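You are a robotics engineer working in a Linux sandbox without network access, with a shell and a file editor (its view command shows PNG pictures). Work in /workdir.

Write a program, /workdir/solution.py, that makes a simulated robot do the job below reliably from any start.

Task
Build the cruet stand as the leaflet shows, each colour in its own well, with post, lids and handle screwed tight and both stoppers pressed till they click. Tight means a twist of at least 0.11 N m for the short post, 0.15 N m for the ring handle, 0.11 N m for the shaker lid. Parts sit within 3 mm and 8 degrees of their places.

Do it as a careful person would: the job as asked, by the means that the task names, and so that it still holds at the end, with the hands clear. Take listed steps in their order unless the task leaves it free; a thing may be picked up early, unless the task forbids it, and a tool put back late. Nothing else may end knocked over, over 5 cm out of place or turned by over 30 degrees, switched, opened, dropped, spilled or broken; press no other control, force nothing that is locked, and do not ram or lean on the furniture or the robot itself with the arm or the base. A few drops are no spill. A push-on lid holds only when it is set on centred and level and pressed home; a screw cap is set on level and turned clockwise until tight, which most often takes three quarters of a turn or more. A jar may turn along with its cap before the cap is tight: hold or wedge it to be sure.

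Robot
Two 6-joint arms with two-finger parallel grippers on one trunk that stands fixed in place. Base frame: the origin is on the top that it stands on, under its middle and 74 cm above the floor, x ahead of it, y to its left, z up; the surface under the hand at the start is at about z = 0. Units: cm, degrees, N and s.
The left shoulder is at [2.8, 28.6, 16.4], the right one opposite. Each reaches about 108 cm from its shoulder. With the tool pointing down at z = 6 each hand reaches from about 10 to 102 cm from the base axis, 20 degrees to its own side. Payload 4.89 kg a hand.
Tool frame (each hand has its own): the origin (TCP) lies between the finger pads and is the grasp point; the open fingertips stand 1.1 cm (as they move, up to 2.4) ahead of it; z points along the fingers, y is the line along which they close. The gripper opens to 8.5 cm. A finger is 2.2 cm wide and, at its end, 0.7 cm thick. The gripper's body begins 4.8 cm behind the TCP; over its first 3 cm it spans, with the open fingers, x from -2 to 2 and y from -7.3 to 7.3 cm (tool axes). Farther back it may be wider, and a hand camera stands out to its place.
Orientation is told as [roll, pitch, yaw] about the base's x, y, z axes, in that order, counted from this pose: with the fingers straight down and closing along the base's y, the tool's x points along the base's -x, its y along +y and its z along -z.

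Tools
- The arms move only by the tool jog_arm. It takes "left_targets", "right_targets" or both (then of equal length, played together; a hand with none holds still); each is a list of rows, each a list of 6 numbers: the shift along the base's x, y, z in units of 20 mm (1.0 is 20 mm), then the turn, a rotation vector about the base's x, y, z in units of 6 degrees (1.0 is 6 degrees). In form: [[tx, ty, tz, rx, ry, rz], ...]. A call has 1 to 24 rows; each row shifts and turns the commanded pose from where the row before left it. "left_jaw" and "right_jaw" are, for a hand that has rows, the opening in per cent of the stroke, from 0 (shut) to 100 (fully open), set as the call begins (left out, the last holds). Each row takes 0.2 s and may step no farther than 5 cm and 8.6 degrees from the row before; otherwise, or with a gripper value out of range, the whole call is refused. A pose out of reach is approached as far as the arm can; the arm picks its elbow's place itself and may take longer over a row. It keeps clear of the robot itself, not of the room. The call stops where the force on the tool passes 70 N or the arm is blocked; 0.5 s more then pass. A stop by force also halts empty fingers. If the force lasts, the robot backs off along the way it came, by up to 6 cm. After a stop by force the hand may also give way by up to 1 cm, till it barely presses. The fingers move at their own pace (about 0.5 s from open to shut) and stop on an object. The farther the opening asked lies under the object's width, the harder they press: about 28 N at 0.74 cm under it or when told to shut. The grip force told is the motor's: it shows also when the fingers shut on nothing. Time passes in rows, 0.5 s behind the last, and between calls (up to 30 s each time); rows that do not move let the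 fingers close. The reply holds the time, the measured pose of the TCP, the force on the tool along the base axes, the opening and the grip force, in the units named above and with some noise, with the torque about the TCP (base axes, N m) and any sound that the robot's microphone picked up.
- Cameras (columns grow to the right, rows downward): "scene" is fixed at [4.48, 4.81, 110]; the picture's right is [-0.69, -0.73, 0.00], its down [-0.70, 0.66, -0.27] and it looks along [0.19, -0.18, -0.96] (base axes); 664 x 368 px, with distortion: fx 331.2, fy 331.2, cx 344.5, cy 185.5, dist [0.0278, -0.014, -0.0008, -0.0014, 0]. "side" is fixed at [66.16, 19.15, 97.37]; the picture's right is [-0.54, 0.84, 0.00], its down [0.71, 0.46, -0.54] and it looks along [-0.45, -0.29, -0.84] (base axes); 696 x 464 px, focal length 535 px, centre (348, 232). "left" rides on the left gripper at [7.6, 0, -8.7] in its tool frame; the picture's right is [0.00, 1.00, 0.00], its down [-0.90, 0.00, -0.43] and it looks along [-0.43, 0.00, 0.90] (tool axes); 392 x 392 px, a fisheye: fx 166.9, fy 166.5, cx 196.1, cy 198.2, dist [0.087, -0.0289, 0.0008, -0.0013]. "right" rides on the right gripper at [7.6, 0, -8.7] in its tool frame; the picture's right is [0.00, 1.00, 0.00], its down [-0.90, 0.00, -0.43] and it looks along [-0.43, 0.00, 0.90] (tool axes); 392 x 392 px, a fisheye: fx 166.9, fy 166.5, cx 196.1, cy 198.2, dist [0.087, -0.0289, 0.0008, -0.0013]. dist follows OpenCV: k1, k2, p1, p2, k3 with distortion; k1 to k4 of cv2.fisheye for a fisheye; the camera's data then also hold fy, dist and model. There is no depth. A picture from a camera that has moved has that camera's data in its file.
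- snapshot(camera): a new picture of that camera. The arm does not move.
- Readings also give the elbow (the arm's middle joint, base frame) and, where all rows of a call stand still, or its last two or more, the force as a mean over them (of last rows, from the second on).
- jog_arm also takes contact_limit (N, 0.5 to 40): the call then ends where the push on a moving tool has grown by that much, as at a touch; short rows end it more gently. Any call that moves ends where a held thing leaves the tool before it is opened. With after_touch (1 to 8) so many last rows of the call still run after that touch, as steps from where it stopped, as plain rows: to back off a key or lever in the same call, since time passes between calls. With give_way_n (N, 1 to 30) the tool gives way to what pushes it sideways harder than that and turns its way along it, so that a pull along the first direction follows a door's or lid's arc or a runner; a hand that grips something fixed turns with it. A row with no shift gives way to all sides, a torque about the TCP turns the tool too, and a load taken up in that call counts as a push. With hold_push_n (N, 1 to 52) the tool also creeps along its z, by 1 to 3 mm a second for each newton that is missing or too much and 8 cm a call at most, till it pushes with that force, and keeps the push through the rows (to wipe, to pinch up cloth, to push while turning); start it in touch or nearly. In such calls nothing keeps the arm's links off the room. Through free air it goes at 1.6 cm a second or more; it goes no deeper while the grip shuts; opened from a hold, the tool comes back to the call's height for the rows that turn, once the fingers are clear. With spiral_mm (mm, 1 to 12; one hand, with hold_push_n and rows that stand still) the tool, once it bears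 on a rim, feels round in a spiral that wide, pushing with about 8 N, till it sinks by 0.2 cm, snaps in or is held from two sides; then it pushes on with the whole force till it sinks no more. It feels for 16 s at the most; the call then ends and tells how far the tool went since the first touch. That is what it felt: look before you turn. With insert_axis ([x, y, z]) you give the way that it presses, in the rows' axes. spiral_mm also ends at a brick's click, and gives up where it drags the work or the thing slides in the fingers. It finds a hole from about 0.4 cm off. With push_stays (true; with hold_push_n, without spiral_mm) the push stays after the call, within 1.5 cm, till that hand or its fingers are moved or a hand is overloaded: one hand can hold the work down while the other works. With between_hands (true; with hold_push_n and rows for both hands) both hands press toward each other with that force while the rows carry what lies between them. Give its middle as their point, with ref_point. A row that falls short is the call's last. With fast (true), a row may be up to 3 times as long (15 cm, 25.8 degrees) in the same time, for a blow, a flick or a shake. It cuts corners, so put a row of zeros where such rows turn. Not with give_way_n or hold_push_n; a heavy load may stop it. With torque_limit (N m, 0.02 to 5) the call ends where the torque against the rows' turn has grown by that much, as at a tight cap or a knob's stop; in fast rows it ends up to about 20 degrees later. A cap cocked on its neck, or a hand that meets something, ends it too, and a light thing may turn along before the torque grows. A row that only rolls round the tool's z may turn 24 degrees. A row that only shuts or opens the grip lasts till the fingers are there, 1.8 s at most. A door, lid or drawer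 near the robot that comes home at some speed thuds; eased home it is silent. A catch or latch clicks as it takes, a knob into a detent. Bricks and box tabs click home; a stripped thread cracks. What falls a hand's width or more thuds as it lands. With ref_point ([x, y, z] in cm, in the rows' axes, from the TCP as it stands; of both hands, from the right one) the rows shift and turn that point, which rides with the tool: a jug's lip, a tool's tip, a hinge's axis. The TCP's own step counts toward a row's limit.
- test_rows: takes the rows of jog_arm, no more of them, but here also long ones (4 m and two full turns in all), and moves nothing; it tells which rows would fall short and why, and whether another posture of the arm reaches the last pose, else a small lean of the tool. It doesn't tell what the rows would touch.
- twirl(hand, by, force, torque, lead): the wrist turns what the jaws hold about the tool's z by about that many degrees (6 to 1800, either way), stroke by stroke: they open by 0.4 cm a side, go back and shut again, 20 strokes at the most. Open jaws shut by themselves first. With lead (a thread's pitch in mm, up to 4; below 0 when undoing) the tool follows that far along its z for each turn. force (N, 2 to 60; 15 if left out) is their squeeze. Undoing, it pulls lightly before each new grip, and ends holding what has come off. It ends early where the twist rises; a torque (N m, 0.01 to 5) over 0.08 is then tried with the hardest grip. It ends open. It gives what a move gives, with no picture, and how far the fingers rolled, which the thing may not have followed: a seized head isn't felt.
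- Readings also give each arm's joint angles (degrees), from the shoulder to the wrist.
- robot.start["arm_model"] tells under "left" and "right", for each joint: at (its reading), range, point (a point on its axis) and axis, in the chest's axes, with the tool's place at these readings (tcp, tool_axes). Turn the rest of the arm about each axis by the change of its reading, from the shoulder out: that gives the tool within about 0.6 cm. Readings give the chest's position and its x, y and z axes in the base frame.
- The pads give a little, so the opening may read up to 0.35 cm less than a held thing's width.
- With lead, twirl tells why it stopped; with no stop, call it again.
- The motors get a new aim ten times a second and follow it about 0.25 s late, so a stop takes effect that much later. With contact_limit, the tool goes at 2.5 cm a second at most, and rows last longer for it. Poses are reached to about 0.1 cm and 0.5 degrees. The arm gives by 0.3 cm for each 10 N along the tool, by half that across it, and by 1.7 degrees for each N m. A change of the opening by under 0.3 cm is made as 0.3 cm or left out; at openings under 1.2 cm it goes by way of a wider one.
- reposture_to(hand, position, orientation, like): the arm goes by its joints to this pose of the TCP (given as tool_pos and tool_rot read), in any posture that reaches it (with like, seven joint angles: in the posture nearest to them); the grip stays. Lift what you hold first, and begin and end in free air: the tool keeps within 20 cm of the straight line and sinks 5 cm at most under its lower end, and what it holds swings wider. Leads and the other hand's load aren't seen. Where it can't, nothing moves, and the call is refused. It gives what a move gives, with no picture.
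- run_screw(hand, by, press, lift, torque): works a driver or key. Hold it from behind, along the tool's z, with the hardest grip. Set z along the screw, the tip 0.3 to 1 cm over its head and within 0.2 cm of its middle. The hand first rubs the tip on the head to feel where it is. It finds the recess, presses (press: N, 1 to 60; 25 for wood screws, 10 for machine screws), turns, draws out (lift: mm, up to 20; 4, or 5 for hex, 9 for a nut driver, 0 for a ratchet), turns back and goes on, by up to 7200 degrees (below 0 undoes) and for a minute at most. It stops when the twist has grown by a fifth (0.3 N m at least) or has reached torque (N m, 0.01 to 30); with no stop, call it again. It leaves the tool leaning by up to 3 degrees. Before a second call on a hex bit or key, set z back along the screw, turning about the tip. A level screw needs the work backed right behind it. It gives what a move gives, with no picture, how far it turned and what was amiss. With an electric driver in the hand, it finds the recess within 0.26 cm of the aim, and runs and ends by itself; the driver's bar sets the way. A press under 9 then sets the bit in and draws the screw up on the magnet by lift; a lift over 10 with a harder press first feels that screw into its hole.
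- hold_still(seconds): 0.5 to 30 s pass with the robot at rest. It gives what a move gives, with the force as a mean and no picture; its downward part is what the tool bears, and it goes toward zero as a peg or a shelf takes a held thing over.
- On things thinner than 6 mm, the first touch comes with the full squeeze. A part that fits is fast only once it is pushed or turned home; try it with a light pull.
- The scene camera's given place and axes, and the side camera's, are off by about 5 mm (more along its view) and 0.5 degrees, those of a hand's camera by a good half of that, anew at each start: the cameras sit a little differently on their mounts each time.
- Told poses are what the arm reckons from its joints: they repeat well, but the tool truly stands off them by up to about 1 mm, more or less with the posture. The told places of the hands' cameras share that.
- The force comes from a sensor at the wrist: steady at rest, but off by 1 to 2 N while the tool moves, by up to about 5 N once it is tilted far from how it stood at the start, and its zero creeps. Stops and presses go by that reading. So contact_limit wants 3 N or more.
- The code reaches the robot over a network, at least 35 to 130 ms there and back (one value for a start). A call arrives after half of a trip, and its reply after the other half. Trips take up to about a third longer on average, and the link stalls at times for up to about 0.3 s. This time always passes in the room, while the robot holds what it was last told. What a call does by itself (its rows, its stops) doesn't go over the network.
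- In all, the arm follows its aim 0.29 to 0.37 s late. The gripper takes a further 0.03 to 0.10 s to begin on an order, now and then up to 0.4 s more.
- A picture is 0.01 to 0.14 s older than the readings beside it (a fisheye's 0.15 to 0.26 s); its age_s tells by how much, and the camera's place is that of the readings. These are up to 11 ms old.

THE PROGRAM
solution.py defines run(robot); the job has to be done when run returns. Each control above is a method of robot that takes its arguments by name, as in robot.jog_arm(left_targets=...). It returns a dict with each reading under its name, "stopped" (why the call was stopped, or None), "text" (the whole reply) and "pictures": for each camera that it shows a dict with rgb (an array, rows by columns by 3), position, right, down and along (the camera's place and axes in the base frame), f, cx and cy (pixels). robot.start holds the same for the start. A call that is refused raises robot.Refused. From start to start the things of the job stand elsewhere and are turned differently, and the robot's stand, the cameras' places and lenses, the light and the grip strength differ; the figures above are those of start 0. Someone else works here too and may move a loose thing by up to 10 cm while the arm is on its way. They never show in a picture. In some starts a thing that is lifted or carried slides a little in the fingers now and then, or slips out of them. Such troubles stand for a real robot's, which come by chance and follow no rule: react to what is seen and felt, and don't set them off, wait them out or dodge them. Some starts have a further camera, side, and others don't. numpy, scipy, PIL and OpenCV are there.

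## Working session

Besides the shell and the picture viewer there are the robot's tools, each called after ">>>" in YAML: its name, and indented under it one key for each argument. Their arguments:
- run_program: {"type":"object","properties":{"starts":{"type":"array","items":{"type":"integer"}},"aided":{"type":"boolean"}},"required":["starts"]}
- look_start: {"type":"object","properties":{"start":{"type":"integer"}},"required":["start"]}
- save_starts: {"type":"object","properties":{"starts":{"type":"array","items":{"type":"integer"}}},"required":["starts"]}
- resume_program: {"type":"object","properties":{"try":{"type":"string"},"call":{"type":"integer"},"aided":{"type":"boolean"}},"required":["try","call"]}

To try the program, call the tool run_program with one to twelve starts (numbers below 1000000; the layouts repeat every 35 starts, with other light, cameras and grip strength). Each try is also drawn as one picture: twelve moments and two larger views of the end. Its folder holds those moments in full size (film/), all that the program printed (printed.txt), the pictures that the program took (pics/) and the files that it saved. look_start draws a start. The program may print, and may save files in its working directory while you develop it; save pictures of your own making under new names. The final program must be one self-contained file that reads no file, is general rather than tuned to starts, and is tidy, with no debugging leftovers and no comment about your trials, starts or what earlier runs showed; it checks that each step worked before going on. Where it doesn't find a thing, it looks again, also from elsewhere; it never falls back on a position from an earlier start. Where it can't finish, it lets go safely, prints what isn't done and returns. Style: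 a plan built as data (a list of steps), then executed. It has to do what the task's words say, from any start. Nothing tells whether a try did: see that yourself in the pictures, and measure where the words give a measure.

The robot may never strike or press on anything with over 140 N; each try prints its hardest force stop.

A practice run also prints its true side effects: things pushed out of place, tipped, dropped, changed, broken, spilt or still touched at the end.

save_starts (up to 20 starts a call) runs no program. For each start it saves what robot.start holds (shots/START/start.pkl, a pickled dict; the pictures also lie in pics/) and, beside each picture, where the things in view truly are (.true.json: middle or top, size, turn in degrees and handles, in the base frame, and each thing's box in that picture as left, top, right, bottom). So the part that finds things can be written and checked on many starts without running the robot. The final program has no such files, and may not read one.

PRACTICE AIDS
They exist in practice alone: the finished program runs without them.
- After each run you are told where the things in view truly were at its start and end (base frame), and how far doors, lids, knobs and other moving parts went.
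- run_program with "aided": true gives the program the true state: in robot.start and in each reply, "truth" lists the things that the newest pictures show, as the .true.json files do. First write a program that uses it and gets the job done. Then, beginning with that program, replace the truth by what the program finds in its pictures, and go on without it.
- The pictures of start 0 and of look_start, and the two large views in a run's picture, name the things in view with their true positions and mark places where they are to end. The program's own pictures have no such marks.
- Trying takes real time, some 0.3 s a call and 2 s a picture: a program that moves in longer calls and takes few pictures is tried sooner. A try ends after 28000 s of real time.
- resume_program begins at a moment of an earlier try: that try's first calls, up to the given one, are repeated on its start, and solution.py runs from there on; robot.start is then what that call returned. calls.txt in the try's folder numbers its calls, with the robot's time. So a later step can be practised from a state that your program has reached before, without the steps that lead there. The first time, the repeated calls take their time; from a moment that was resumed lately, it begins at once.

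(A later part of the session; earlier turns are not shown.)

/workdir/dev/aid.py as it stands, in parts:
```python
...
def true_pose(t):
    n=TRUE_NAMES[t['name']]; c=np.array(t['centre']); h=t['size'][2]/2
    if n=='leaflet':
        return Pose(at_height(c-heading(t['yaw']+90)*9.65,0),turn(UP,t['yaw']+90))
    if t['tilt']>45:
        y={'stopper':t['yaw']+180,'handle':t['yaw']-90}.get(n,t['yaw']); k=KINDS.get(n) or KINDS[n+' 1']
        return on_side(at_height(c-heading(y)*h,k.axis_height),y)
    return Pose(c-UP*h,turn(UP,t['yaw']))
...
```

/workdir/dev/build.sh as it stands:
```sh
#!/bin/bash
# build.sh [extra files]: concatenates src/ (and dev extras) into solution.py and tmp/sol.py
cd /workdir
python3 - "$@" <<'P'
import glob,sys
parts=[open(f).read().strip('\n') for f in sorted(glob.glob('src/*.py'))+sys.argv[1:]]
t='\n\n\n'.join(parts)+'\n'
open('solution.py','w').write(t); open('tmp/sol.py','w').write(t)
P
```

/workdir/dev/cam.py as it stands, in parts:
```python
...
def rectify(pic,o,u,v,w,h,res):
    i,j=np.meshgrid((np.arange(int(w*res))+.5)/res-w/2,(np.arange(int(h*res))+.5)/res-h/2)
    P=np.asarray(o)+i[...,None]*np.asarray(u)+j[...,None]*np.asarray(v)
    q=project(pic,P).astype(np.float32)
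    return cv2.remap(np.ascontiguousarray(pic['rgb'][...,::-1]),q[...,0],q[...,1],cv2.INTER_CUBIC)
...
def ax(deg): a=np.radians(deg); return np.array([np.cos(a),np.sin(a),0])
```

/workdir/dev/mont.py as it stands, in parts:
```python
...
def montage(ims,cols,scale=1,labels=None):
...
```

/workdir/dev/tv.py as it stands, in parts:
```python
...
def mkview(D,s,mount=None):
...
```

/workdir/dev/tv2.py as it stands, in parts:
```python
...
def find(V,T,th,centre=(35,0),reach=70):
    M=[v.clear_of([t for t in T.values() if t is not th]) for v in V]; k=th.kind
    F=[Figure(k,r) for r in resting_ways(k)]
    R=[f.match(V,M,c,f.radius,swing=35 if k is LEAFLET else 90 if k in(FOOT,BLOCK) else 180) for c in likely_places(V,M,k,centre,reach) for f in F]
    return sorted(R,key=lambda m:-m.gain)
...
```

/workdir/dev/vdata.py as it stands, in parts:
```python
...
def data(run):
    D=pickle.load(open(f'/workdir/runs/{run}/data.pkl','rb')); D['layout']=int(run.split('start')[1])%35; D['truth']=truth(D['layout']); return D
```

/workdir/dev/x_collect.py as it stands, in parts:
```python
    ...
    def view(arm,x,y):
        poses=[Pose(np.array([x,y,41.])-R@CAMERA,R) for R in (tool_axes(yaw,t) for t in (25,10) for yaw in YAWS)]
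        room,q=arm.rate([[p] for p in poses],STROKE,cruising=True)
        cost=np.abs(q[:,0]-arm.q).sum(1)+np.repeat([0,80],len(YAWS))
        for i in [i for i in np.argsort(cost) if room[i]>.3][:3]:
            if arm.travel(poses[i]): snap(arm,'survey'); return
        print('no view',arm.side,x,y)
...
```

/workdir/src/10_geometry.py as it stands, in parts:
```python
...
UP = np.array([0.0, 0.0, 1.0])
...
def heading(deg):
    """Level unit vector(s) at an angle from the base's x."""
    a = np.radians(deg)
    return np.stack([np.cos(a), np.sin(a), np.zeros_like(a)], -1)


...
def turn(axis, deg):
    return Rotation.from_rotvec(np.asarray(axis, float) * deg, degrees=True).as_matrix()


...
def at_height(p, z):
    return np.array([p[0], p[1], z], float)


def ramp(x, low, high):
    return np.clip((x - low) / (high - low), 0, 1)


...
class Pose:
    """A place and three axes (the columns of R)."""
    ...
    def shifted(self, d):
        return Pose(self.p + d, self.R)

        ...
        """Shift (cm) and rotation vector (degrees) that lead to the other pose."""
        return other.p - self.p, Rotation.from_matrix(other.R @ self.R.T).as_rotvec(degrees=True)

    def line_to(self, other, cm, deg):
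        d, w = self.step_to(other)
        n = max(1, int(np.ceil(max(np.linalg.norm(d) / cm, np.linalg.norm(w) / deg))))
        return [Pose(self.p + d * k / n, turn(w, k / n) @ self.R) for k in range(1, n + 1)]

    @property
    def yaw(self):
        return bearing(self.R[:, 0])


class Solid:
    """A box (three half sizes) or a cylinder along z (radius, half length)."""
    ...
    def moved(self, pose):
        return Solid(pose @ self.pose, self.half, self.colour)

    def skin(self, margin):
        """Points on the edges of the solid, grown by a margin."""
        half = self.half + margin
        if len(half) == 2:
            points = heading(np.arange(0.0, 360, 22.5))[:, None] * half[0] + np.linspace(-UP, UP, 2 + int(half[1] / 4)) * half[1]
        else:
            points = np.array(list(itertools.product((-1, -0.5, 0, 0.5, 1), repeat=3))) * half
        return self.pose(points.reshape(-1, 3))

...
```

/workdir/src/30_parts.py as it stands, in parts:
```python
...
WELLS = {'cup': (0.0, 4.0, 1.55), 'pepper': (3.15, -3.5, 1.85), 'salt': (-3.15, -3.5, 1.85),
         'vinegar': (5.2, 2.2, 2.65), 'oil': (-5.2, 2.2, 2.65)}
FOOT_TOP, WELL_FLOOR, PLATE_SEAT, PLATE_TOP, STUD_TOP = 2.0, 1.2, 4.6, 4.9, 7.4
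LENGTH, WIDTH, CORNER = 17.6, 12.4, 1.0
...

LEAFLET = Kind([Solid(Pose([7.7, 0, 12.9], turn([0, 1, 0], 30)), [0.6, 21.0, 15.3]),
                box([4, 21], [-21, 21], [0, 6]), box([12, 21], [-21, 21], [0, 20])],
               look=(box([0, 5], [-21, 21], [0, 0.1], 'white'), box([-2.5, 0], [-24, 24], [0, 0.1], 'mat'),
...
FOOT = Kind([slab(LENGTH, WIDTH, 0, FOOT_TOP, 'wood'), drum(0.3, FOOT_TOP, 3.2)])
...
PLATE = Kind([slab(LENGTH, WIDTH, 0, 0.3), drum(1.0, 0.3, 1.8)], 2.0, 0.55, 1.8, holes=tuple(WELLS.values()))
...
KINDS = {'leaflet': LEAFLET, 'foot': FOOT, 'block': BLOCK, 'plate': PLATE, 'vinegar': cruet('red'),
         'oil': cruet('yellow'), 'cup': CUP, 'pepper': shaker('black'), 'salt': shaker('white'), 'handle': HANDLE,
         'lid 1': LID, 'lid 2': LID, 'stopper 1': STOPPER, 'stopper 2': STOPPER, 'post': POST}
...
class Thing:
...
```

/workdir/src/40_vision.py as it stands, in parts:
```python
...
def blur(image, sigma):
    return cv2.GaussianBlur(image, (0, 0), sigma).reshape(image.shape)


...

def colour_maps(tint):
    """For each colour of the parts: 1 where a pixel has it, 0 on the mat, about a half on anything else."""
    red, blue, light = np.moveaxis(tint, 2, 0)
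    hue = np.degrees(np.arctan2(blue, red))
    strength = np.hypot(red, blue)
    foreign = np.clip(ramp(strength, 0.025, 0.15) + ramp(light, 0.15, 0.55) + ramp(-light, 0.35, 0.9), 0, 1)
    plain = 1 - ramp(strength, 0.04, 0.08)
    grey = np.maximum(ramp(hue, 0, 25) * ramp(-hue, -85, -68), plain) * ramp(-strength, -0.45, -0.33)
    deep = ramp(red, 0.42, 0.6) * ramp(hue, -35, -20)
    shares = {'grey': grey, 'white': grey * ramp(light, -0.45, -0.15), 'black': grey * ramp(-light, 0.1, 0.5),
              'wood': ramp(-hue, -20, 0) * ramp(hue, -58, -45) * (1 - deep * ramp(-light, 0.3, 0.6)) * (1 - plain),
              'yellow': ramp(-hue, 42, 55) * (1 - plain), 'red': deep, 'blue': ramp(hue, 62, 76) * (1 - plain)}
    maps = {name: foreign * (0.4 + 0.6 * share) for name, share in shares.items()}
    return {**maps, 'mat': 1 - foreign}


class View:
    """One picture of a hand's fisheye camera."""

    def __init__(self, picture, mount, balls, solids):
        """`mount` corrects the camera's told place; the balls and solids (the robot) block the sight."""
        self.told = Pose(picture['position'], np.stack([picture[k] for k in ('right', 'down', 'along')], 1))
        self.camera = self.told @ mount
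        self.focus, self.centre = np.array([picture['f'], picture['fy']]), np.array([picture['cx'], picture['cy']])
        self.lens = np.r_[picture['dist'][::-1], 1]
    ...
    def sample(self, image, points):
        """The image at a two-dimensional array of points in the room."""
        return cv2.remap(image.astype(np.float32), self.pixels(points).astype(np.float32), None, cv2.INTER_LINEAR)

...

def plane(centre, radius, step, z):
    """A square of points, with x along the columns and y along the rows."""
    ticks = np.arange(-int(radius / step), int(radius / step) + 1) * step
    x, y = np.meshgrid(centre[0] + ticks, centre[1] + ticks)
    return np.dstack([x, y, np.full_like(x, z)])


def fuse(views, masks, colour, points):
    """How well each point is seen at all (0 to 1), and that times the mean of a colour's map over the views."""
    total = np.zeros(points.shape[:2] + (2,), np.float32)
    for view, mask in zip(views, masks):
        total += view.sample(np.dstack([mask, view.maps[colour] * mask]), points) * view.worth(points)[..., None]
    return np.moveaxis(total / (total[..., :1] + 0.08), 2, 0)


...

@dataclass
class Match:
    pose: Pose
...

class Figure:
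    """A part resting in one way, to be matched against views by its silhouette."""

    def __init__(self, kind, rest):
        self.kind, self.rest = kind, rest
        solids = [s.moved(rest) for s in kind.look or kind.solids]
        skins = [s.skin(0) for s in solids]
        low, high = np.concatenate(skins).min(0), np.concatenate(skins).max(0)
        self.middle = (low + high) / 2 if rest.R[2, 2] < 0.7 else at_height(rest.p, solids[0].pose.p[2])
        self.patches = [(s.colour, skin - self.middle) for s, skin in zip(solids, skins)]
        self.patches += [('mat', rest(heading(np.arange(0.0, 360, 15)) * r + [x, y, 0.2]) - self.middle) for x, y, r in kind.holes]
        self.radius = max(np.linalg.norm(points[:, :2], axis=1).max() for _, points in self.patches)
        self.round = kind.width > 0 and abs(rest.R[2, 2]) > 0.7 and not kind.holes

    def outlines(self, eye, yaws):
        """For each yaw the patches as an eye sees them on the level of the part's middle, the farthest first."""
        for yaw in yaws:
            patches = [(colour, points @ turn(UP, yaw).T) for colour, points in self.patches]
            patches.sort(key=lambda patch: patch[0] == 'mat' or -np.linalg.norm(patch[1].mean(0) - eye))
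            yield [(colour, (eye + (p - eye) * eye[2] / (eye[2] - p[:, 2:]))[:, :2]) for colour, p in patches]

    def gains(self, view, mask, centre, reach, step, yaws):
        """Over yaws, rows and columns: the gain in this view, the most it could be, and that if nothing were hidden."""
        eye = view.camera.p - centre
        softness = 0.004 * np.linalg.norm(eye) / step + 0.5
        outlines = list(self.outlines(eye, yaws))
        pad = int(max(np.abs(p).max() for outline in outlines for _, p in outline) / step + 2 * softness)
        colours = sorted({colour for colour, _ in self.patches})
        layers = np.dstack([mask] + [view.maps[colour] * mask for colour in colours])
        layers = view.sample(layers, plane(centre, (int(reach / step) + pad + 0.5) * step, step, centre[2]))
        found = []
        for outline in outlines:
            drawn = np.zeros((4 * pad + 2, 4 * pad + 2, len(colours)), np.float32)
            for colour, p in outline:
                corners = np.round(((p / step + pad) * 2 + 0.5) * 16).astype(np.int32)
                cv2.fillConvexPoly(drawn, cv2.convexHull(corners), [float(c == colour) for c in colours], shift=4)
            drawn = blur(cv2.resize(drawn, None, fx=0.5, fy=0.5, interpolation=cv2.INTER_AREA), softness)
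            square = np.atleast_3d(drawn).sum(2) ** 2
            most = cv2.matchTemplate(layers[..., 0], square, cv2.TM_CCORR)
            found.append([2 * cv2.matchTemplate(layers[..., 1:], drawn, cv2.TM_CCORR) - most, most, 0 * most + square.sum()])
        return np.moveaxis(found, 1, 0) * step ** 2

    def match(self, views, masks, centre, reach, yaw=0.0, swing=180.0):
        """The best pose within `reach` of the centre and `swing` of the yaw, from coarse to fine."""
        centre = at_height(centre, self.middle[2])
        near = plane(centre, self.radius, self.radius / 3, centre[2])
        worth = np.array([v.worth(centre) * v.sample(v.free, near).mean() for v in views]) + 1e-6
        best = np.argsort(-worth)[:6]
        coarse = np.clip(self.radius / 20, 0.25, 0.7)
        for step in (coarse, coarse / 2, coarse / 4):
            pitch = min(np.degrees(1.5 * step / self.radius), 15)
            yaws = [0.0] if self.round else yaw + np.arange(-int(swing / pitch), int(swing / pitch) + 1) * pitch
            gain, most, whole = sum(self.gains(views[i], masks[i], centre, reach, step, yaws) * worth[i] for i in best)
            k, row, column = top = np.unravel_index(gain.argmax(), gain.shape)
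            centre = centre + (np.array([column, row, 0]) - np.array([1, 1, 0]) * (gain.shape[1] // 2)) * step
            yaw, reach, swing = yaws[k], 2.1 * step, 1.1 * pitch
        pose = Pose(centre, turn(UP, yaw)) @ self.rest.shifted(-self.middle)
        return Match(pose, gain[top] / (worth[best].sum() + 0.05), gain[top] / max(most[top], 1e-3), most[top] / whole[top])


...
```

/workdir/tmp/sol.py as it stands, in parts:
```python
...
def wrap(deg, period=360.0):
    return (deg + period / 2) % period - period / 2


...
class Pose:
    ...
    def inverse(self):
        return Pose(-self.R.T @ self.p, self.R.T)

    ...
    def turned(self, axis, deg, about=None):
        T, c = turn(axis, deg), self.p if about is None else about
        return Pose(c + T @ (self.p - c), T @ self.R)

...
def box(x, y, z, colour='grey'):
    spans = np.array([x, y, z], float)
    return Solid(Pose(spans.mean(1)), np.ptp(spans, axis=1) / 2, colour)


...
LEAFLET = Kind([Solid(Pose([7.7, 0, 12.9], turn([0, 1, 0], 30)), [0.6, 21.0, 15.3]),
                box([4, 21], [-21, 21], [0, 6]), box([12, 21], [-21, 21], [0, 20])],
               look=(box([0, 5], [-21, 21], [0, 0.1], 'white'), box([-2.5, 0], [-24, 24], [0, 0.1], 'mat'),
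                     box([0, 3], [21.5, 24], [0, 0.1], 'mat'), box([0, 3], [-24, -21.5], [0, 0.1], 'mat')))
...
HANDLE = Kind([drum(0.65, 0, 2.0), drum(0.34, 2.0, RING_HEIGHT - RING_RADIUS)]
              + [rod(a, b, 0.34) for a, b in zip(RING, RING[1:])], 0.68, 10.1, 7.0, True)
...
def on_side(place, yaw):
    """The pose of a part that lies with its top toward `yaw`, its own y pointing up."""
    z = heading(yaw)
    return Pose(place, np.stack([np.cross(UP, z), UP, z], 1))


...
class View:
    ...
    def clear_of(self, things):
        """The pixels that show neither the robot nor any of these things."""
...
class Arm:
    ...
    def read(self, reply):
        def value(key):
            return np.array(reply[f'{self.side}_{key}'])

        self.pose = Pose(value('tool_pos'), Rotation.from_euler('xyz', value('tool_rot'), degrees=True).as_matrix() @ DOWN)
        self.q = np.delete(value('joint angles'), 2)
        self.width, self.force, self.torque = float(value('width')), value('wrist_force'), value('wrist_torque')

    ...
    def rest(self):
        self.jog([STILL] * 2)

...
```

View /workdir/tmp/m.png

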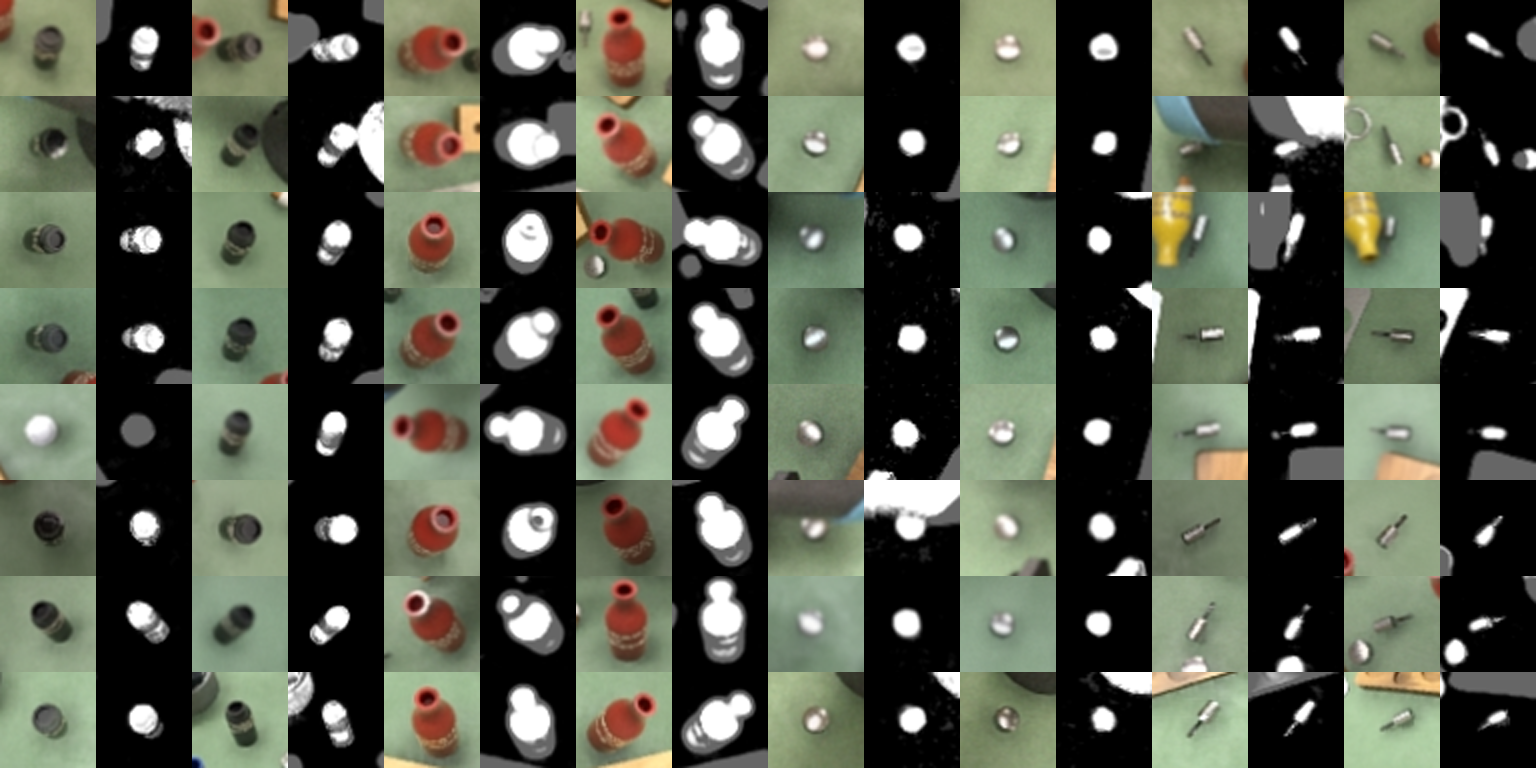

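```bash
cd /workdir && python3 - <<'P'
s=open('src/40_vision.py').read()
a=s.index('def colour_maps'); b=s.index('class View')
s=s[:a]+'''def colour_maps(tint):
    """For each colour of the parts: 1 where a pixel has it, 0 on the mat, about a half on anything else."""
    red, blue, light = np.moveaxis(tint, 2, 0)
    hue, strength = np.degrees(np.arctan2(blue, red)), np.hypot(red, blue)
    foreign = np.clip(ramp(strength, 0.02, 0.14) + ramp(light, 0.15, 0.5) + ramp(-light, 0.3, 0.8), 0, 1)
    coloured, dark = ramp(strength, 0.04, 0.08), ramp(-light, 0.15, 0.5)
    grey = np.maximum(ramp(hue, 0, 25) * ramp(-hue, -88, -70) * ramp(-strength, -0.45, -0.33), 1 - coloured)
    warm = ramp(-hue, -25, -5) * ramp(hue, -58, -45) * coloured
    deep = warm * ramp(red - 0.4 * light, 0.38, 0.55)
    shares = {'grey': grey, 'white': grey * (1 - dark), 'wood': warm * (1 - 0.5 * deep), 'red': deep,
              'yellow': ramp(-hue, 42, 55) * coloured, 'blue': ramp(hue, 62, 76) * coloured}
    maps = {name: foreign * (0.5 + 0.5 * share) for name, share in shares.items()}
    return {**maps, 'black': np.maximum(0.5 * foreign, dark * ramp(-strength, -0.35, -0.25)), 'mat': 1 - foreign}


'''+s[b:]
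a=s.index('@dataclass\nclass Match')
s=s[:a]+'''class Figure:
    """A part resting in one way, to be matched against views by its silhouette."""

    def __init__(self, kind, rest):
        solids = sorted((s.moved(rest) for s in kind.look or kind.solids), key=lambda s: round(s.pose.p[2], 1))
        skin = np.concatenate([s.skin(0) for s in solids])
        lying = abs(rest.R[2, 2]) < 0.7
        self.middle = (skin.min(0) + skin.max(0)) / 2 if lying else at_height(rest.p, solids[0].pose.p[2])
        self.rest = rest.shifted(-self.middle)
        self.patches = [(s.colour, s.skin(0) - self.middle) for s in solids]
        self.patches += [('mat', self.rest(circle(x, y, r, 0.2))) for x, y, r in kind.holes]
        self.colours = sorted({s.colour for s in solids})
        self.radius = np.linalg.norm((skin - self.middle)[:, :2], axis=1).max()
        self.round = kind.width > 0 and not (lying or kind.holes)

    def silhouettes(self, eye, yaws, step):
        """Yaws x rows x columns x colours: the part as an eye sees it on the level of its middle."""
        turns, outlines = Rotation.from_euler('z', np.c_[yaws], degrees=True).as_matrix(), []
        for _, points in self.patches:
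            points = points @ turns.transpose(0, 2, 1)
            outlines.append((eye + (points - eye) * eye[2] / (eye[2] - points[..., 2:]))[..., :2] / step)
        softness = 0.003 * np.linalg.norm(eye) / step + 0.4
        pad = int(max(np.abs(o).max() for o in outlines) + 2 * softness + 1)
        side = 2 * pad + 1
        drawn = np.zeros((len(yaws), 4 * side, 4 * side, len(self.colours)), np.uint8)
        for (colour, _), outline in zip(self.patches, outlines):
            for image, corners in zip(drawn, np.round(((outline + pad) * 4 + 1.5) * 16).astype(np.int32)):
                cv2.fillConvexPoly(image, cv2.convexHull(corners), [255 * (c == colour) for c in self.colours], shift=4)
        strip = cv2.resize(np.concatenate(drawn), None, fx=0.25, fy=0.25, interpolation=cv2.INTER_AREA)
        return blur(strip.astype(np.float32) / 255, softness).reshape(len(yaws), side, side, -1)

    def gains(self, view, mask, centre, reach, step, yaws):
        """Over rows, columns and yaws: the gain in this view, the most it could be, and that if nothing were hidden."""
        drawn = self.silhouettes(view.camera.p - centre, yaws, step)
        side, square = drawn.shape[1], drawn.sum(3) ** 2
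        layers = np.dstack([mask] + [view.maps[colour] * mask for colour in self.colours])
        layers = view.sample(layers, plane(centre, (int(reach / step) + side / 2) * step, step, centre[2]))
        windows = np.lib.stride_tricks.sliding_window_view(layers, (side, side), (0, 1))
        most = np.tensordot(windows[:, :, 0], square, ((2, 3), (1, 2)))
        found = np.tensordot(windows[:, :, 1:], drawn, ((2, 3, 4), (3, 1, 2)))
        return np.array([2 * found - most, most, 0 * most + square.sum((1, 2))]) * step ** 2


class Match:
    """A guess at a part's pose that is narrowed down, level by level.

    gain: the area of the right colour that the part explains, less the mat that it would cover;
    quality: the gain as a share of the most it could be; seen: the share of the part that was in sight.
    """

    def __init__(self, figure, centre, reach, yaw=0.0, swing=180.0):
        self.figure, self.centre, self.reach, self.yaw, self.swing = figure, at_height(centre, figure.middle[2]), reach, yaw, swing
        self.step = max(figure.radius / 16, 0.3)
        self.gain = self.quality = self.seen = 0.0

    @property
    def pose(self):
        return Pose(self.centre, turn(UP, self.yaw)) @ self.figure.rest

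    def narrow(self, views, masks):
        figure, step = self.figure, self.step
        near = plane(self.centre, figure.radius, figure.radius / 3, self.centre[2])
        worth = np.array([v.worth(self.centre) * v.sample(v.free, near).mean() for v in views]) + 1e-6
        best = np.argsort(-worth)[:6]
        pitch = min(np.degrees(1.5 * step / figure.radius), 15)
        yaws = [0.0] if figure.round else self.yaw + np.arange(-int(self.swing / pitch), int(self.swing / pitch) + 1) * pitch
        gain, most, whole = sum(figure.gains(views[i], masks[i], self.centre, self.reach, step, yaws) * worth[i] for i in best)
        row, column, k = top = np.unravel_index(gain.argmax(), gain.shape)
        self.centre = self.centre + np.array([column - len(gain) // 2, row - len(gain) // 2, 0]) * step
        self.yaw, self.reach, self.swing, self.step = yaws[k], 2.1 * step, 1.6 * pitch, step / 2
        self.gain = gain[top] / (worth[best].sum() + 0.05)
        self.quality, self.seen = gain[top] / max(most[top], 1e-3), most[top] / whole[top]


def best_match(views, masks, matches):
    for _ in range(3):
        for match in matches:
            match.narrow(views, masks)
        matches.sort(key=lambda m: -m.gain)
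        matches = [m for m in matches if m.gain >= matches[0].gain - 0.3 * abs(matches[0].gain)]
    return matches[0] if matches else None


def resting_ways(kind):
    standing = [] if kind is HANDLE else [Pose([0, 0, 0])]
    return standing + [on_side(UP * kind.axis_height, 0)] * kind.rolls


def guesses(views, masks, kind, centre, reach):
    """Matches that start from the strongest blobs of the part's colour."""
    main = max(kind.look or kind.solids, key=lambda s: s.area)
    size = min(np.sqrt(main.area) / 2, 5.0)
    points = plane(centre, reach, 0.5, min(main.pose.p[2], 2.0))
    colour = blur(fuse(views, masks, main.colour, points)[1], 1.4 * size)
    peaks = (colour == ndimage.maximum_filter(colour, int(4 * size) + 3)) & (colour > max(0.1, 0.25 * colour.max()))
    places = points[peaks][np.argsort(-colour[peaks])][:3 if size > 2 else 8]
    figures = [Figure(kind, rest) for rest in resting_ways(kind)]
    swing, share = (35, 1.0) if kind is LEAFLET else (180, 1.0 if kind is HANDLE else 0.4)
    return [Match(figure, place, share * figure.radius + 1, 0, swing) for place in places for figure in figures]
'''
s=s.replace('''def plane(centre''','''def circle(x, y, radius, z, step=15.0):
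    return heading(np.arange(0.0, 360, step)) * radius + [x, y, z]


def plane(centre''')
open('src/40_vision.py','w').write(s)
s=open('src/10_geometry.py').read()
s=s.replace('''    def skin(self''','''    @property
    def area(self):
        """Of its largest outline."""
        return 4 * np.prod(np.sort(self.half)[-2:])

    def skin(self''')
open('src/10_geometry.py','w').write(s)
s=open('dev/tv2.py').read()
a=s.index("    F=[Figure"); b=s.index("def err")
s=s[:a]+"    G=guesses(V,M,k,centre,reach); b=best_match(V,M,list(G))\n    return [b]+[g for g in G if g is not b] if b else []\n"+s[b:]
open('dev/tv2.py','w').write(s)
P
dev/build.sh && cd dev && export OMP_NUM_THREADS=1 OPENBLAS_NUM_THREADS=1 && (python3 tv2.py 0 2 4 6 > ../tmp/a.txt & python3 tv2.py 1 3 5 7 > ../tmp/b.txt; wait); cat ../tmp/a.txt ../tmp/b.txt | sed 's/\[ */[/; s/  */ /g' | awk '/start/{printf "\n%s\n",$0; next}{printf "%s;",$0}'
```

```text
028_start41 far 67.0 leaflet 44.4 14 s
 leaflet: [-0.32 -0.23] y90 g271.3 q0.93 s0.89 alt189.5; foot: [-0.1 -0.13] y179 g212.2 q0.97 s0.96 alt32.5; plate: [-0.07 -0.4 ] y0 g142.0 q1.11 s0.98 alt-13.2; block: [-0.03 0.04] y-180 g102.2 q1.04 s1.00 alt6.4; oil: [-0.2 -0.1] y93 g40.0 q0.82 s0.83 alt9.0; vinegar: [0. 0.] y19 g38.4 q0.89 s0.94 alt18.3; salt: [-0.5 -0.23] y-137 g15.7 q0.76 s0.96 alt9.1; cup: [-0.2 -0.45] y10 g12.2 q1.01 s1.00 alt4.8; pepper: [0.13 0. ] y-128 g11.0 q0.70 s0.87 alt5.0; handle: [-0.05 -0.07] y-92 g15.6 q1.18 s0.98 alt9.3; lid 1: [-0.1 -0.05] y34 g7.6 q0.80 s0.97 alt7.4; lid 2: [-0.47 -0.42] y136 g7.4 q0.73 s1.00 alt5.1; stopper 1: [0.1 -0.12] y180 g6.9 q0.98 s1.00 alt5.7; stopper 2: [-0.05 -0.1 ] y100 g5.7 q0.93 s0.87 alt4.6; post: [0.03 -0.15] y-0 g3.7 q0.62 s1.00 alt2.5;
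030_start36 far 82.0 leaflet 58.7 13 s
 leaflet: [-0.56 -0.23] y90 g257.7 q0.94 s0.85 alt0.0; foot: [-0.07 0.14] y-1 g201.8 q0.93 s0.95 alt13.2; plate: [-0.26 -0.2 ] y0 g141.6 q1.14 s0.95 alt-21.3; block: [0. 0.] y0 g94.4 q1.03 s0.95 alt20.1; oil: [-0. -0.3] y90 g48.5 q0.89 s1.00 alt18.4; vinegar: [0.03 -0.17] y-160 g29.6 q0.77 s0.98 alt9.8; salt: [-0.15 -0.3 ] y66 g14.8 q0.94 s0.97 alt6.0; cup: [-0.27 -0.2 ] y113 g13.0 q1.00 s0.95 alt7.7; pepper: [0.03 -0.07] y-134 g9.7 q0.57 s1.00 alt1.8; lid 1: [-0.23 -0.35] y77 g7.6 q0.77 s1.00 alt6.2; lid 2: [-0.02 -0.05] y179 g6.2 q0.67 s0.99 alt4.0; stopper 1: [-0.18 0.08] y-180 g6.0 q0.86 s1.00 alt5.4; stopper 2: [0.1 -0.2] y179 g5.4 q0.80 s0.95 alt3.7; handle: [-0.04 0.11] y-90 g10.0 q0.79 s1.00 alt0.3; post: [-0.03 -0.45] y-88 g2.5 q0.78 s0.53 alt1.8;
030_start39 far 83.0 leaflet 58.9 13 s
 leaflet: BAD [-0.43 0.9 ] y90 g221.0 q0.92 s0.75 alt221.0; foot: [0.17 -0.34] y180 g195.2 q0.95 s0.91 alt26.6; plate: [0. -0.67] y-0 g138.2 q1.10 s0.96 alt-15.8; block: [-0.37 -0.13] y0 g95.5 q1.04 s0.92 alt-3.5; oil: [0.23 -0.67] y-102 g40.8 q1.00 s0.90 alt25.0; vinegar: [-0.33 -0.15] y-20 g34.1 q0.80 s1.00 alt12.0; cup: [0.15 -0.62] y-9 g13.7 q1.02 s1.00 alt6.9; salt: [0. -0.53] y111 g13.1 q0.82 s0.93 alt7.5; pepper: [-0.45 -0.4 ] y-100 g9.2 q0.48 s1.00 alt3.1; lid 1: [0.23 -0.62] y77 g7.3 q0.78 s0.99 alt7.0; lid 2: [-0.4 -0.27] y58 g7.0 q0.77 s1.00 alt4.4; handle: [0.19 -0.36] y-89 g9.1 q0.76 s0.94 alt4.3; stopper 1: [-0.22 -0.15] y-179 g6.1 q0.85 s1.00 alt6.0; stopper 2: [-0.23 -0.13] y-178 g6.0 q0.85 s1.00 alt4.3; post: BAD [44.2 -31.75] y-4 g3.6 q1.19 s0.48 alt3.3;
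030_start45 far 82.0 leaflet 60.7 16 s
 leaflet: BAD [-0.47 0.99] y90 g204.7 q0.93 s0.69 alt158.5; foot: [-0.24 0.3 ] y0 g194.6 q0.91 s0.93 alt34.5; plate: [-0.1 -0.54] y1 g118.3 q1.04 s0.87 alt-7.9; block: [-0.26 0.5 ] y-179 g100.6 q1.03 s0.99 alt0.6; oil: [0.1 -0.5] y90 g43.7 q0.86 s0.93 alt14.1; vinegar: [-0.27 0.22] y162 g32.7 q0.82 s1.00 alt10.7; cup: [-0.02 -0.5 ] y-73 g12.4 q0.96 s1.00 alt6.1; salt: [-0.12 -0.57] y-95 g11.2 q0.73 s0.93 alt3.6; lid 1: [-0.43 0.32] y-96 g6.6 q0.70 s1.00 alt6.6; lid 2: [0.18 -0.55] y7 g6.6 q0.74 s0.96 alt6.3; pepper: [0.07 0.28] y159 g5.9 q0.39 s0.87 alt0.5; stopper 1: [-0.2 0.43] y-176 g5.0 q0.68 s1.00 alt4.9; stopper 2: [-0.28 0.53] y-179 g4.9 q0.68 s1.00 alt4.0; handle: [-0.38 0.41] y-88 g11.0 q0.93 s0.91 alt4.6; post: BAD [29.3 -39.32] y-155 g3.2 q1.13 s0.41 alt2.3;
029_start57 far 77.0 leaflet 52.3 16 s
 leaflet: [-0.24 0.24] y89 g232.9 q0.90 s0.80 alt0.0; foot: [0. 0.1] y-0 g206.0 q0.92 s0.98 alt55.6; plate: [-0.2 -0.1] y-0 g149.7 q1.16 s0.98 alt-6.9; block: [0. 0.] y180 g100.4 q1.05 s0.96 alt7.5; oil: [-0.2 -0.1] y-89 g43.9 q0.92 s0.89 alt22.1; vinegar: [0. 0.05] y164 g27.5 q0.85 s0.72 alt22.6; salt: [0.02 -0.05] y90 g24.2 q1.00 s1.00 alt11.7; cup: [-0.15 0.08] y-58 g13.4 q1.07 s0.95 alt6.9; handle: [0.07 -0.06] y-89 g11.6 q0.94 s0.93 alt7.2; pepper: [0.1 0.1] y170 g8.6 q0.56 s0.79 alt6.9; lid 1: [-0.07 -0.05] y-112 g7.5 q0.82 s1.00 alt6.9; lid 2: [-0.12 0.02] y-78 g6.9 q0.73 s1.00 alt5.0; stopper 1: [-0.07 -0.12] y180 g6.8 q0.92 s1.00 alt6.3; stopper 2: [-0.07 0.2 ] y179 g6.3 q0.89 s0.91 alt4.6; post: [0. -0.02] y3 g2.9 q0.50 s0.90 alt2.0;
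030_start37 far 82.0 leaflet 61.1 11 s
 leaflet: [-0.1 -0.28] y91 g222.3 q0.96 s0.72 alt0.0; foot: [0.2 -0.17] y180 g183.2 q0.91 s0.88 alt24.7; plate: [0.1 0. ] y-0 g126.5 q1.14 s0.84 alt-21.2; block: [0.4 0. ] y180 g94.9 q1.05 s0.92 alt-30.0; oil: [0.03 0.05] y-117 g43.2 q1.03 s1.00 alt26.0; vinegar: [0.28 0. ] y-136 g30.4 q0.87 s0.93 alt10.1; handle: [0.29 -0.2 ] y-90 g16.3 q1.27 s1.00 alt7.1; salt: [-0.08 -0.05] y171 g15.5 q0.87 s1.00 alt6.1; cup: [-0.05 0.03] y-20 g11.5 q1.00 s0.92 alt5.9; pepper: [0.35 -0.1 ] y-154 g9.8 q0.62 s0.98 alt1.7; lid 1: [0.02 -0.05] y69 g8.3 q0.89 s1.00 alt7.6; lid 2: [0.28 -0.15] y179 g7.6 q0.80 s1.00 alt4.4; stopper 1: [0.15 -0.23] y180 g6.4 q0.89 s1.00 alt4.8; post: [-0.03 -0.07] y-0 g4.3 q0.71 s1.00 alt2.7; stopper 2: [0.07 0.05] y124 g1.5 q0.78 s0.25 alt1.3;
030_start43 far 83.0 leaflet 58.9 14 s
 leaflet: [-0.12 0.64] y90 g220.3 q0.91 s0.75 alt194.8; foot: [0.17 -0.17] y179 g196.7 q0.97 s0.90 alt26.8; plate: [-0.2 -0.16] y1 g114.6 q1.11 s0.79 alt-13.7; block: [0.24 0. ] y180 g93.6 q1.02 s0.91 alt-13.0; oil: [0. -0.23] y99 g36.9 q0.98 s0.99 alt18.2; vinegar: [0.28 0.02] y166 g29.8 q0.83 s0.95 alt13.0; cup: [0.05 -0.05] y-17 g13.8 q1.09 s0.86 alt8.7; salt: [0.05 -0.2 ] y112 g12.2 q0.76 s0.95 alt4.4; pepper: [0.23 -0.03] y54 g9.7 q0.63 s0.98 alt2.7; lid 1: [-0.03 -0.3 ] y68 g7.6 q0.76 s1.00 alt7.2; lid 2: [0.32 0.03] y-54 g7.2 q0.76 s1.00 alt5.0; stopper 1: [0.45 0.15] y-178 g6.9 q0.91 s1.00 alt6.4; stopper 2: [0.33 0.2 ] y-178 g6.4 q0.86 s1.00 alt4.3; post: [0.35 0. ] y-1 g3.3 q0.55 s1.00 alt2.1; handle: [0.18 -0.02] y-90 g8.2 q0.65 s1.00 alt0.9;
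030_start66 far 77.0 leaflet 53.3 15 s
 leaflet: [-0.26 -0.15] y90 g248.8 q0.93 s0.82 alt0.0; foot: [0.03 0.07] y-180 g197.5 q0.96 s0.91 alt50.9; plate: [-0.07 -0.14] y-0 g137.7 q1.08 s0.97 alt-10.1; block: [-0.07 0.37] y180 g90.7 q1.00 s0.93 alt-35.6; oil: [-0.03 -0.18] y118 g46.1 q1.05 s1.00 alt25.3; vinegar: [0.05 0.18] y-84 g28.4 q0.82 s0.87 alt20.9; salt: [-0.02 -0.12] y16 g15.1 q0.73 s1.00 alt5.8; cup: [0. 0.15] y136 g12.9 q1.01 s1.00 alt6.5; pepper: [0.18 0.08] y58 g10.7 q0.60 s0.99 alt3.3; lid 1: [-0.07 -0.05] y-180 g7.1 q0.73 s1.00 alt6.4; lid 2: [0.07 0.08] y-78 g6.4 q0.71 s0.96 alt3.9; stopper 1: [0. 0.17] y179 g5.9 q0.82 s0.99 alt4.8; stopper 2: [0.22 -0.03] y175 g4.8 q0.67 s0.97 alt2.5; handle: [-0.13 0.38] y-91 g9.5 q0.78 s0.95 alt2.2; post: [-0.02 0.1 ] y1 g2.7 q0.44 s1.00 alt1.8;
```

```bash
cd /workdir/dev && cat > tv4.py <<'P'
from tv2 import *
import cam
ims=[]
for run in (RUNS[3],RUNS[7]):
    D=data(run)
    for tag,n,z in (('foot','cruet stand foot',2),('plate','guard plate',.3)):
        t=[t for t in D['truth'] if t['name']==n][0]
        S=[s for s in D['shots'] if s['tag']==tag]
        for s in (S[0],S[-1]):
            if tag=='plate' and s is S[0]: continue
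            im=cam.rectify(s['pic'],[*t['centre'][:2],z],cam.ax(t['yaw']),cam.ax(t['yaw']-90),21,16,25)
            ims.append(im)
cv2.imwrite('/workdir/tmp/m.png',montage(ims,3))
P
python3 tv4.py
```

```text
(no output)
```

View /workdir/tmp/m.png

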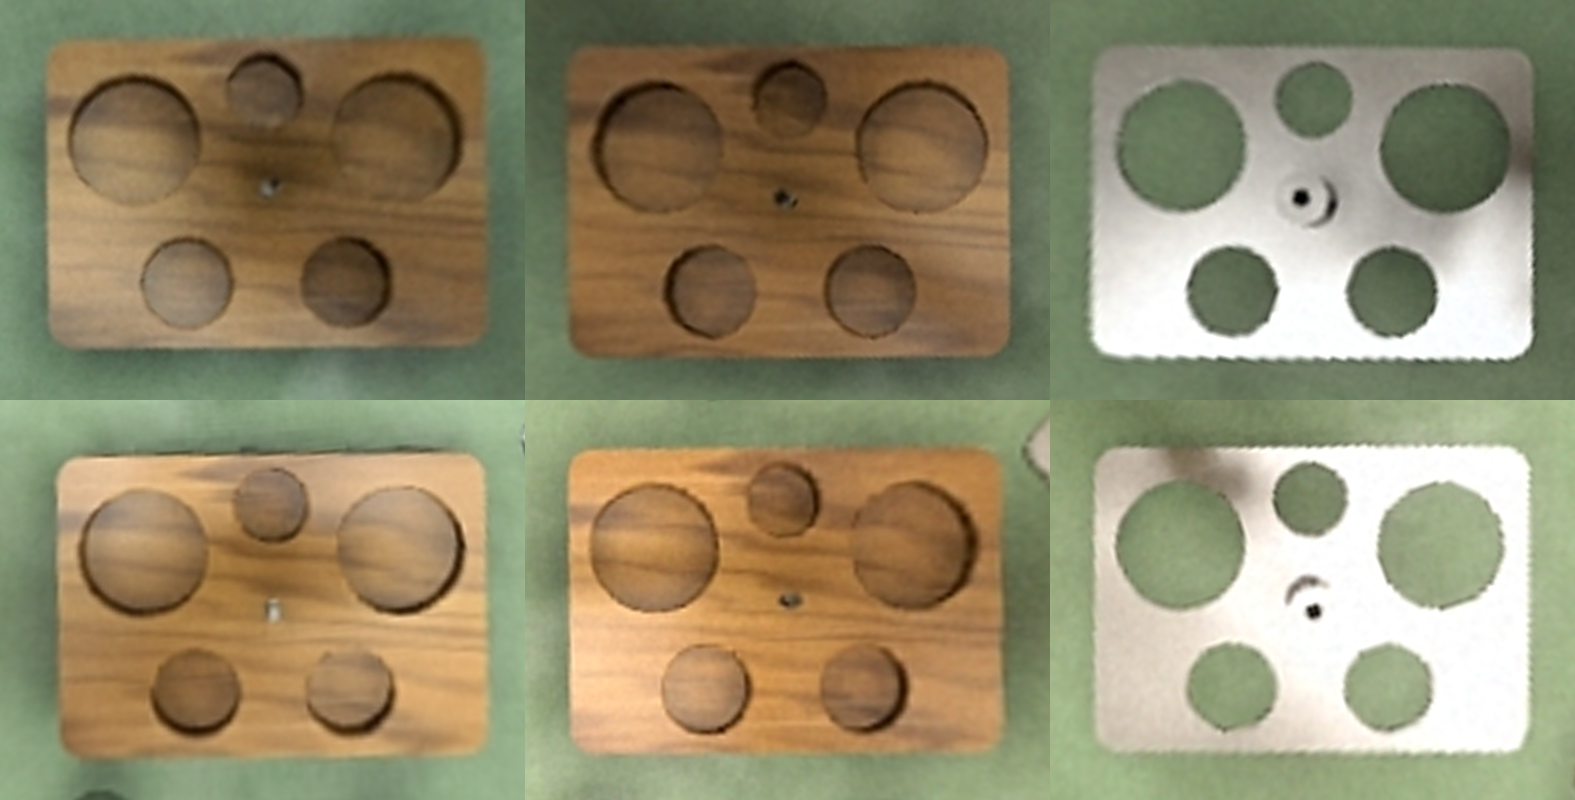

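```bash
cd /workdir && cat > src/45_edges.py <<'P'
# ----------------------------------------------------------------------------- measuring the foot and the plate

def nudged(pose, change):
    """The pose after a small shift (cm) and turn (degrees) in its own frame."""
    return pose @ Pose(change[:3], Rotation.from_rotvec(change[3:6], degrees=True).as_matrix())


class Rim:
    """The upper edges of the foot or the plate, and the channel of the tint in which they stand out."""

    def __init__(self, kind, channel):
        self.channel, self.height = channel, 2 * kind.solids[0].half[2]
        inner = np.array([LENGTH / 2 - CORNER, WIDTH / 2 - CORNER, 0])
        points, normals = [], []
        for angle in range(0, 360, 90):
            out, along = heading(angle), heading(angle + 90)
            for t in np.linspace(-1, 1, 24):
                points.append(inner * (out + along * t) + out * CORNER)
                normals.append(out)
        for x, y, r in kind.holes:
            ring = circle(0, 0, 1, 0, 360 / round(9 * r))
            points += list(ring * r + [x, y, 0])
            normals += list(-ring)
        self.points, self.normals = np.array(points) + UP * self.height, np.array(normals)

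    def sightings(self, view, mask, camera, pose, reach):
        """Edge points of the model, their normals, and the rays (camera frame) on which the picture shows them."""
        facing = ((pose.inverse()(camera.p) - self.points) * self.normals).sum(1) > 0
        points, step = self.points - np.outer(facing, UP) * self.height, 0.04
        offsets = np.arange(-reach - 0.2, reach + 0.21, step)
        lines = view.camera(camera.inverse()(pose(points[:, None] + self.normals[:, None] * offsets[:, None])))
        drop = -ndimage.gaussian_filter1d(view.sample(view.tint[..., self.channel], lines), 3, axis=1, order=1) / step
        k, rows = drop[:, 4:-4].argmax(1) + 4, np.arange(len(points))
        before, peak, after = drop[rows, k - 1], drop[rows, k], drop[rows, k + 1]
        good = (view.sample(mask, lines).min(1) > 0.99) & (peak > 0.12) & (peak >= np.maximum(before, after))
        shift = offsets[k] + step * (after - before) / (4 * peak - 2 * before - 2 * after + 1e-9)
        rays = camera.inverse()(pose(points + self.normals * shift[:, None]))
        return points[good], self.normals[good], rays[good]

    def fit(self, views, masks, pose, slack=(9, 9, 0, 0, 0, 9), mount=None, reach=0.9):
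        """Fits the pose, within its slack, and if a mount is given that too.

        Returns the pose, the mount and how many edge points a view has close to the fitted model, on average.
        """
        spread = np.r_[slack, 0.1, np.array([0.3, 0.3, 0.3, 0.3, 0.3, 0.3]) * (mount is not None)]

        def placed(x):
            x = x * spread
            cameras = [view.camera if mount is None else view.told @ nudged(mount, x[7:]) for view in views]
            return nudged(pose, x), cameras, x[6]

        def misfit(x):
            at, cameras, fringe = placed(x)
            gaps = []
            for camera, (points, normals, rays) in zip(cameras, seen):
                eye = at.inverse() @ camera
                rays = rays @ eye.R.T
                hits = eye.p + rays * ((points[:, 2] - eye.p[2]) / rays[:, 2])[:, None]
                gaps.append((((hits - points) * normals).sum(1) - fringe) / (0.003 * np.linalg.norm(eye.p) + 0.03))
            return np.concatenate(gaps + [x])

        x = np.zeros(13)
        for span in (reach, 0.45, 0.25):
            at, cameras, _ = placed(x)
            seen = [self.sightings(view, mask, camera, at, span) for view, mask, camera in zip(views, masks, cameras)]
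            x = optimize.least_squares(misfit, x, loss='cauchy', f_scale=span * 3, max_nfev=30).x
        close = (np.abs(misfit(x)[:-13]) < 1).sum() / len(views)
        return placed(x)[0], mount and nudged(mount, (x * spread)[7:]), close


FOOT_RIM, PLATE_RIM = Rim(FOOT, 0), Rim(PLATE, 1)


def well_contrast(views, masks, pose):
    """How much darker the wells' rims are than the wood round them, if the foot lies like this."""
    found = []
    for view, mask in zip(views, masks):
        for x, y, r in WELLS.values():
            rings = pose(np.array([circle(x, y, r + d, FOOT_TOP) for d in (0.35, 0.05, -0.05, -0.15, -0.25)]))
            light = view.sample(view.tint[..., 2], rings)
            found += list(np.minimum(light[0] - light[1:].min(0), 0.3)[view.sample(mask, rings).min(0) > 0.99])
    return np.mean(found or [0])
P
python3 - <<'P'
s=open('/workdir/src/30_parts.py').read()
s=s.replace("[0.6, 21.0, 15.3]","[0.6, 22.0, 15.6]").replace("box([4, 21], [-21, 21], [0, 6]), box([12, 21], [-21, 21], [0, 20])","box([4, 21], [-22, 22], [0, 6]), box([12, 21], [-22, 22], [0, 20])")
open('/workdir/src/30_parts.py','w').write(s)
P
cat > dev/tv5.py <<'P'
from tv2 import *
np.set_printoptions(precision=2,suppress=True,linewidth=150)
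def tp(D,n): return true_pose([t for t in D['truth'] if TRUE_NAMES.get(t['name'])==n][0])
def known(D):
    T={n:Thing(n) for n in KINDS}
    for t in D['truth']:
        n=TRUE_NAMES.get(t['name'])
        if n in T: T[n].pose=true_pose(t)
    return T
def calib(D,side,T):
    V=[mkview(D,s) for s in D['shots'] if s['tag']=='foot' and s['side']==side]
    M=[v.clear_of([t for t in T.values() if t.name!='foot']) for v in V]
    P,mount,close=FOOT_RIM.fit(V,M,T['foot'].pose,mount=Pose([0,0,0]))
    return V,M,P,mount,close
if __name__=='__main__':
 for run in RUNS:
    D=data(run); T=known(D)
    for side in ('left','right'):
        t0=time.time(); V,M,P,mount,close=calib(D,side,T); t1=time.time()-t0
        for v in V: v.camera=v.told@mount
        single=np.array([(lambda Q:np.r_[Q.p[:2]-P.p[:2],Q.yaw-P.yaw])(FOOT_RIM.fit([v],[m],P)[0]) for v,m in zip(V,M)])
        W=[mkview(D,s,mount) for s in D['shots'] if s['tag']=='plate' and s['side']==side]
        pl=[PLATE_RIM.fit([w],[w.clear_of([t for t in T.values() if t.name!='plate'])],T['plate'].pose) for w in W]
        print(run[4:],side[0],'mount',mount.p,Rotation.from_matrix(mount.R).as_rotvec(degrees=True),'foot',P.p[:2]-T['foot'].pose.p[:2],round(wrap(P.yaw-T['foot'].pose.yaw),2),int(close),'sd',single.std(0),
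          'wells',np.array([well_contrast(V,M,P),well_contrast(V,M,P.turned(UP,180))]),'plate',*[np.r_[Q.p[:2]-T['plate'].pose.p[:2],wrap(Q.yaw-T['plate'].pose.yaw),c] for Q,_,c in pl])
P
dev/build.sh && cd dev && python3 tv5.py | sed 's/\[ */[/g; s/  */ /g'
```

```text
start41 l mount [-0.08 -0.3 0.35] [-0.33 0.07 0.04] foot [0.05 -0.12] -0.48 95 sd [0.01 0.01 0.07] wells [0.25 0.02] plate [0.05 0.02 -0.35 165. ] [0.02 -0.08 -0.44 162. ]
start41 r mount [0.42 0.08 0.69] [-0.04 0.05 0.01] foot [-0.03 -0.03] -0.74 96 sd [0.01 0. 0.05] wells [0.25 0.01] plate [-0.06 0.05 -0.61 133. ] [0.05 0.08 -0.42 119. ]
start57 l mount [-0.19 -0.12 -0.03] [-0.18 0.03 0.03] foot [0.04 0.02] -0.03 95 sd [0.01 0. 0.03] wells [0.25 0.02] plate [0.06 0.09 -0.41 138. ] [-0.02 -0. -0.43 139. ]
start57 r mount [0.15 0.01 0.27] [-0.02 -0.3 -0.07] foot [-0.05 -0.08] -0.3 95 sd [0.02 0.02 0.04] wells [0.26 0.03] plate [-0.1 -0.05 -0.7 150. ] [-0.06 0.02 -0.8 146. ]
start36 l mount [-0.2 -0.19 -0.56] [-0.48 0.22 0.07] foot [0.08 -0.1 ] -0.39 96 sd [0.01 0.01 0.02] wells [0.26 0.02] plate [-0.02 -0.02 -0.36 165. ] [-0.03 -0.08 -0.37 163. ]
start36 r mount [0.06 0.2 0.67] [0.3 0.37 0.05] foot [0.05 -0.01] 0.0 95 sd [0.02 0.02 0.01] wells [0.26 0.02] plate [-0.07 0.01 -0.05 161. ] [-0.06 0.07 0.07 162. ]
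start37 l mount [-0.09 -0.06 -0.14] [0.48 0.07 0.04] foot [0.01 -0.01] 0.37 95 sd [0.02 0.01 0.02] wells [0.24 0.03] plate [-0.04 0.03 -0.16 173. ] [-0.11 0.02 -0.07 164. ]
start37 r mount [0.03 0.08 0.16] [0.05 -0.08 -0.04] foot [0.04 0.04] 0.16 95 sd [0.02 0.02 0.03] wells [0.26 0.02] plate [-0.06 0.04 -0.32 171. ] [-0.06 0.1 -0.34 174. ]
start39 l mount [0.16 -0.09 0.28] [-0.14 0.15 0.04] foot [-0.07 0.01] -0.24 93 sd [0.01 0.01 0.06] wells [0.24 0.02] plate [-0.01 0.14 -0.09 117. ] [-0.07 0.02 0.23 109. ]
start39 r mount [0.4 -0.23 0.54] [-0. 0.43 0.03] foot [0.02 0.03] 0.07 91 sd [0.01 0.01 0.08] wells [0.27 0.02] plate [-0.06 0.04 0.3 160. ] [0.02 0.09 0.39 144. ]
start43 l mount [-0.06 -0.35 0.06] [-0.35 -0.09 -0.03] foot [0.09 0.05] -0.53 96 sd [0.01 0.01 0.06] wells [0.27 0.03] plate [0.15 0.08 0.4 169. ] [0.13 -0. 0.28 166. ]
start43 r mount [-0.05 -0.06 0.23] [-0.2 0.3 0.06] foot [0.04 -0.03] -0.32 95 sd [0.01 0. 0.04] wells [0.25 0.02] plate [0.01 -0.05 0.45 135. ] [0.13 -0.04 0.23 128. ]
start45 l mount [-0.34 0.25 0.08] [-0.24 -0.06 -0.02] foot [0.03 0.09] -0.18 96 sd [0.01 0.01 0.07] wells [0.26 0.03] plate [-0.05 0.05 0.37 159. ] [-0.08 0.04 0.39 158. ]
start45 r mount [0.26 -0.08 -0.03] [-0.08 0.28 0.06] foot [0.03 -0.04] -0.49 94 sd [0.01 0.01 0.02] wells [0.23 0.02] plate [-0.09 -0.17 0.25 187. ] [-0.04 -0.07 0.29 173. ]
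start66 l mount [-0.37 -0.16 -0.38] [-0.06 0.03 0.03] foot [-0.09 -0.05] 0.52 95 sd [0.01 0.02 0.06] wells [0.26 0.02] plate [-0.14 -0. 0.17 141. ] [-0.1 -0.07 0.2 143. ]
start66 r mount [0.06 -0.06 -0.03] [-0.28 -0.02 -0.02] foot [0.03 0. ] 0.35 95 sd [0. 0.01 0.01] wells [0.27 0.02] plate [-0.03 0.02 -0.1 163. ] [0.01 0.06 0.08 150. ]
```

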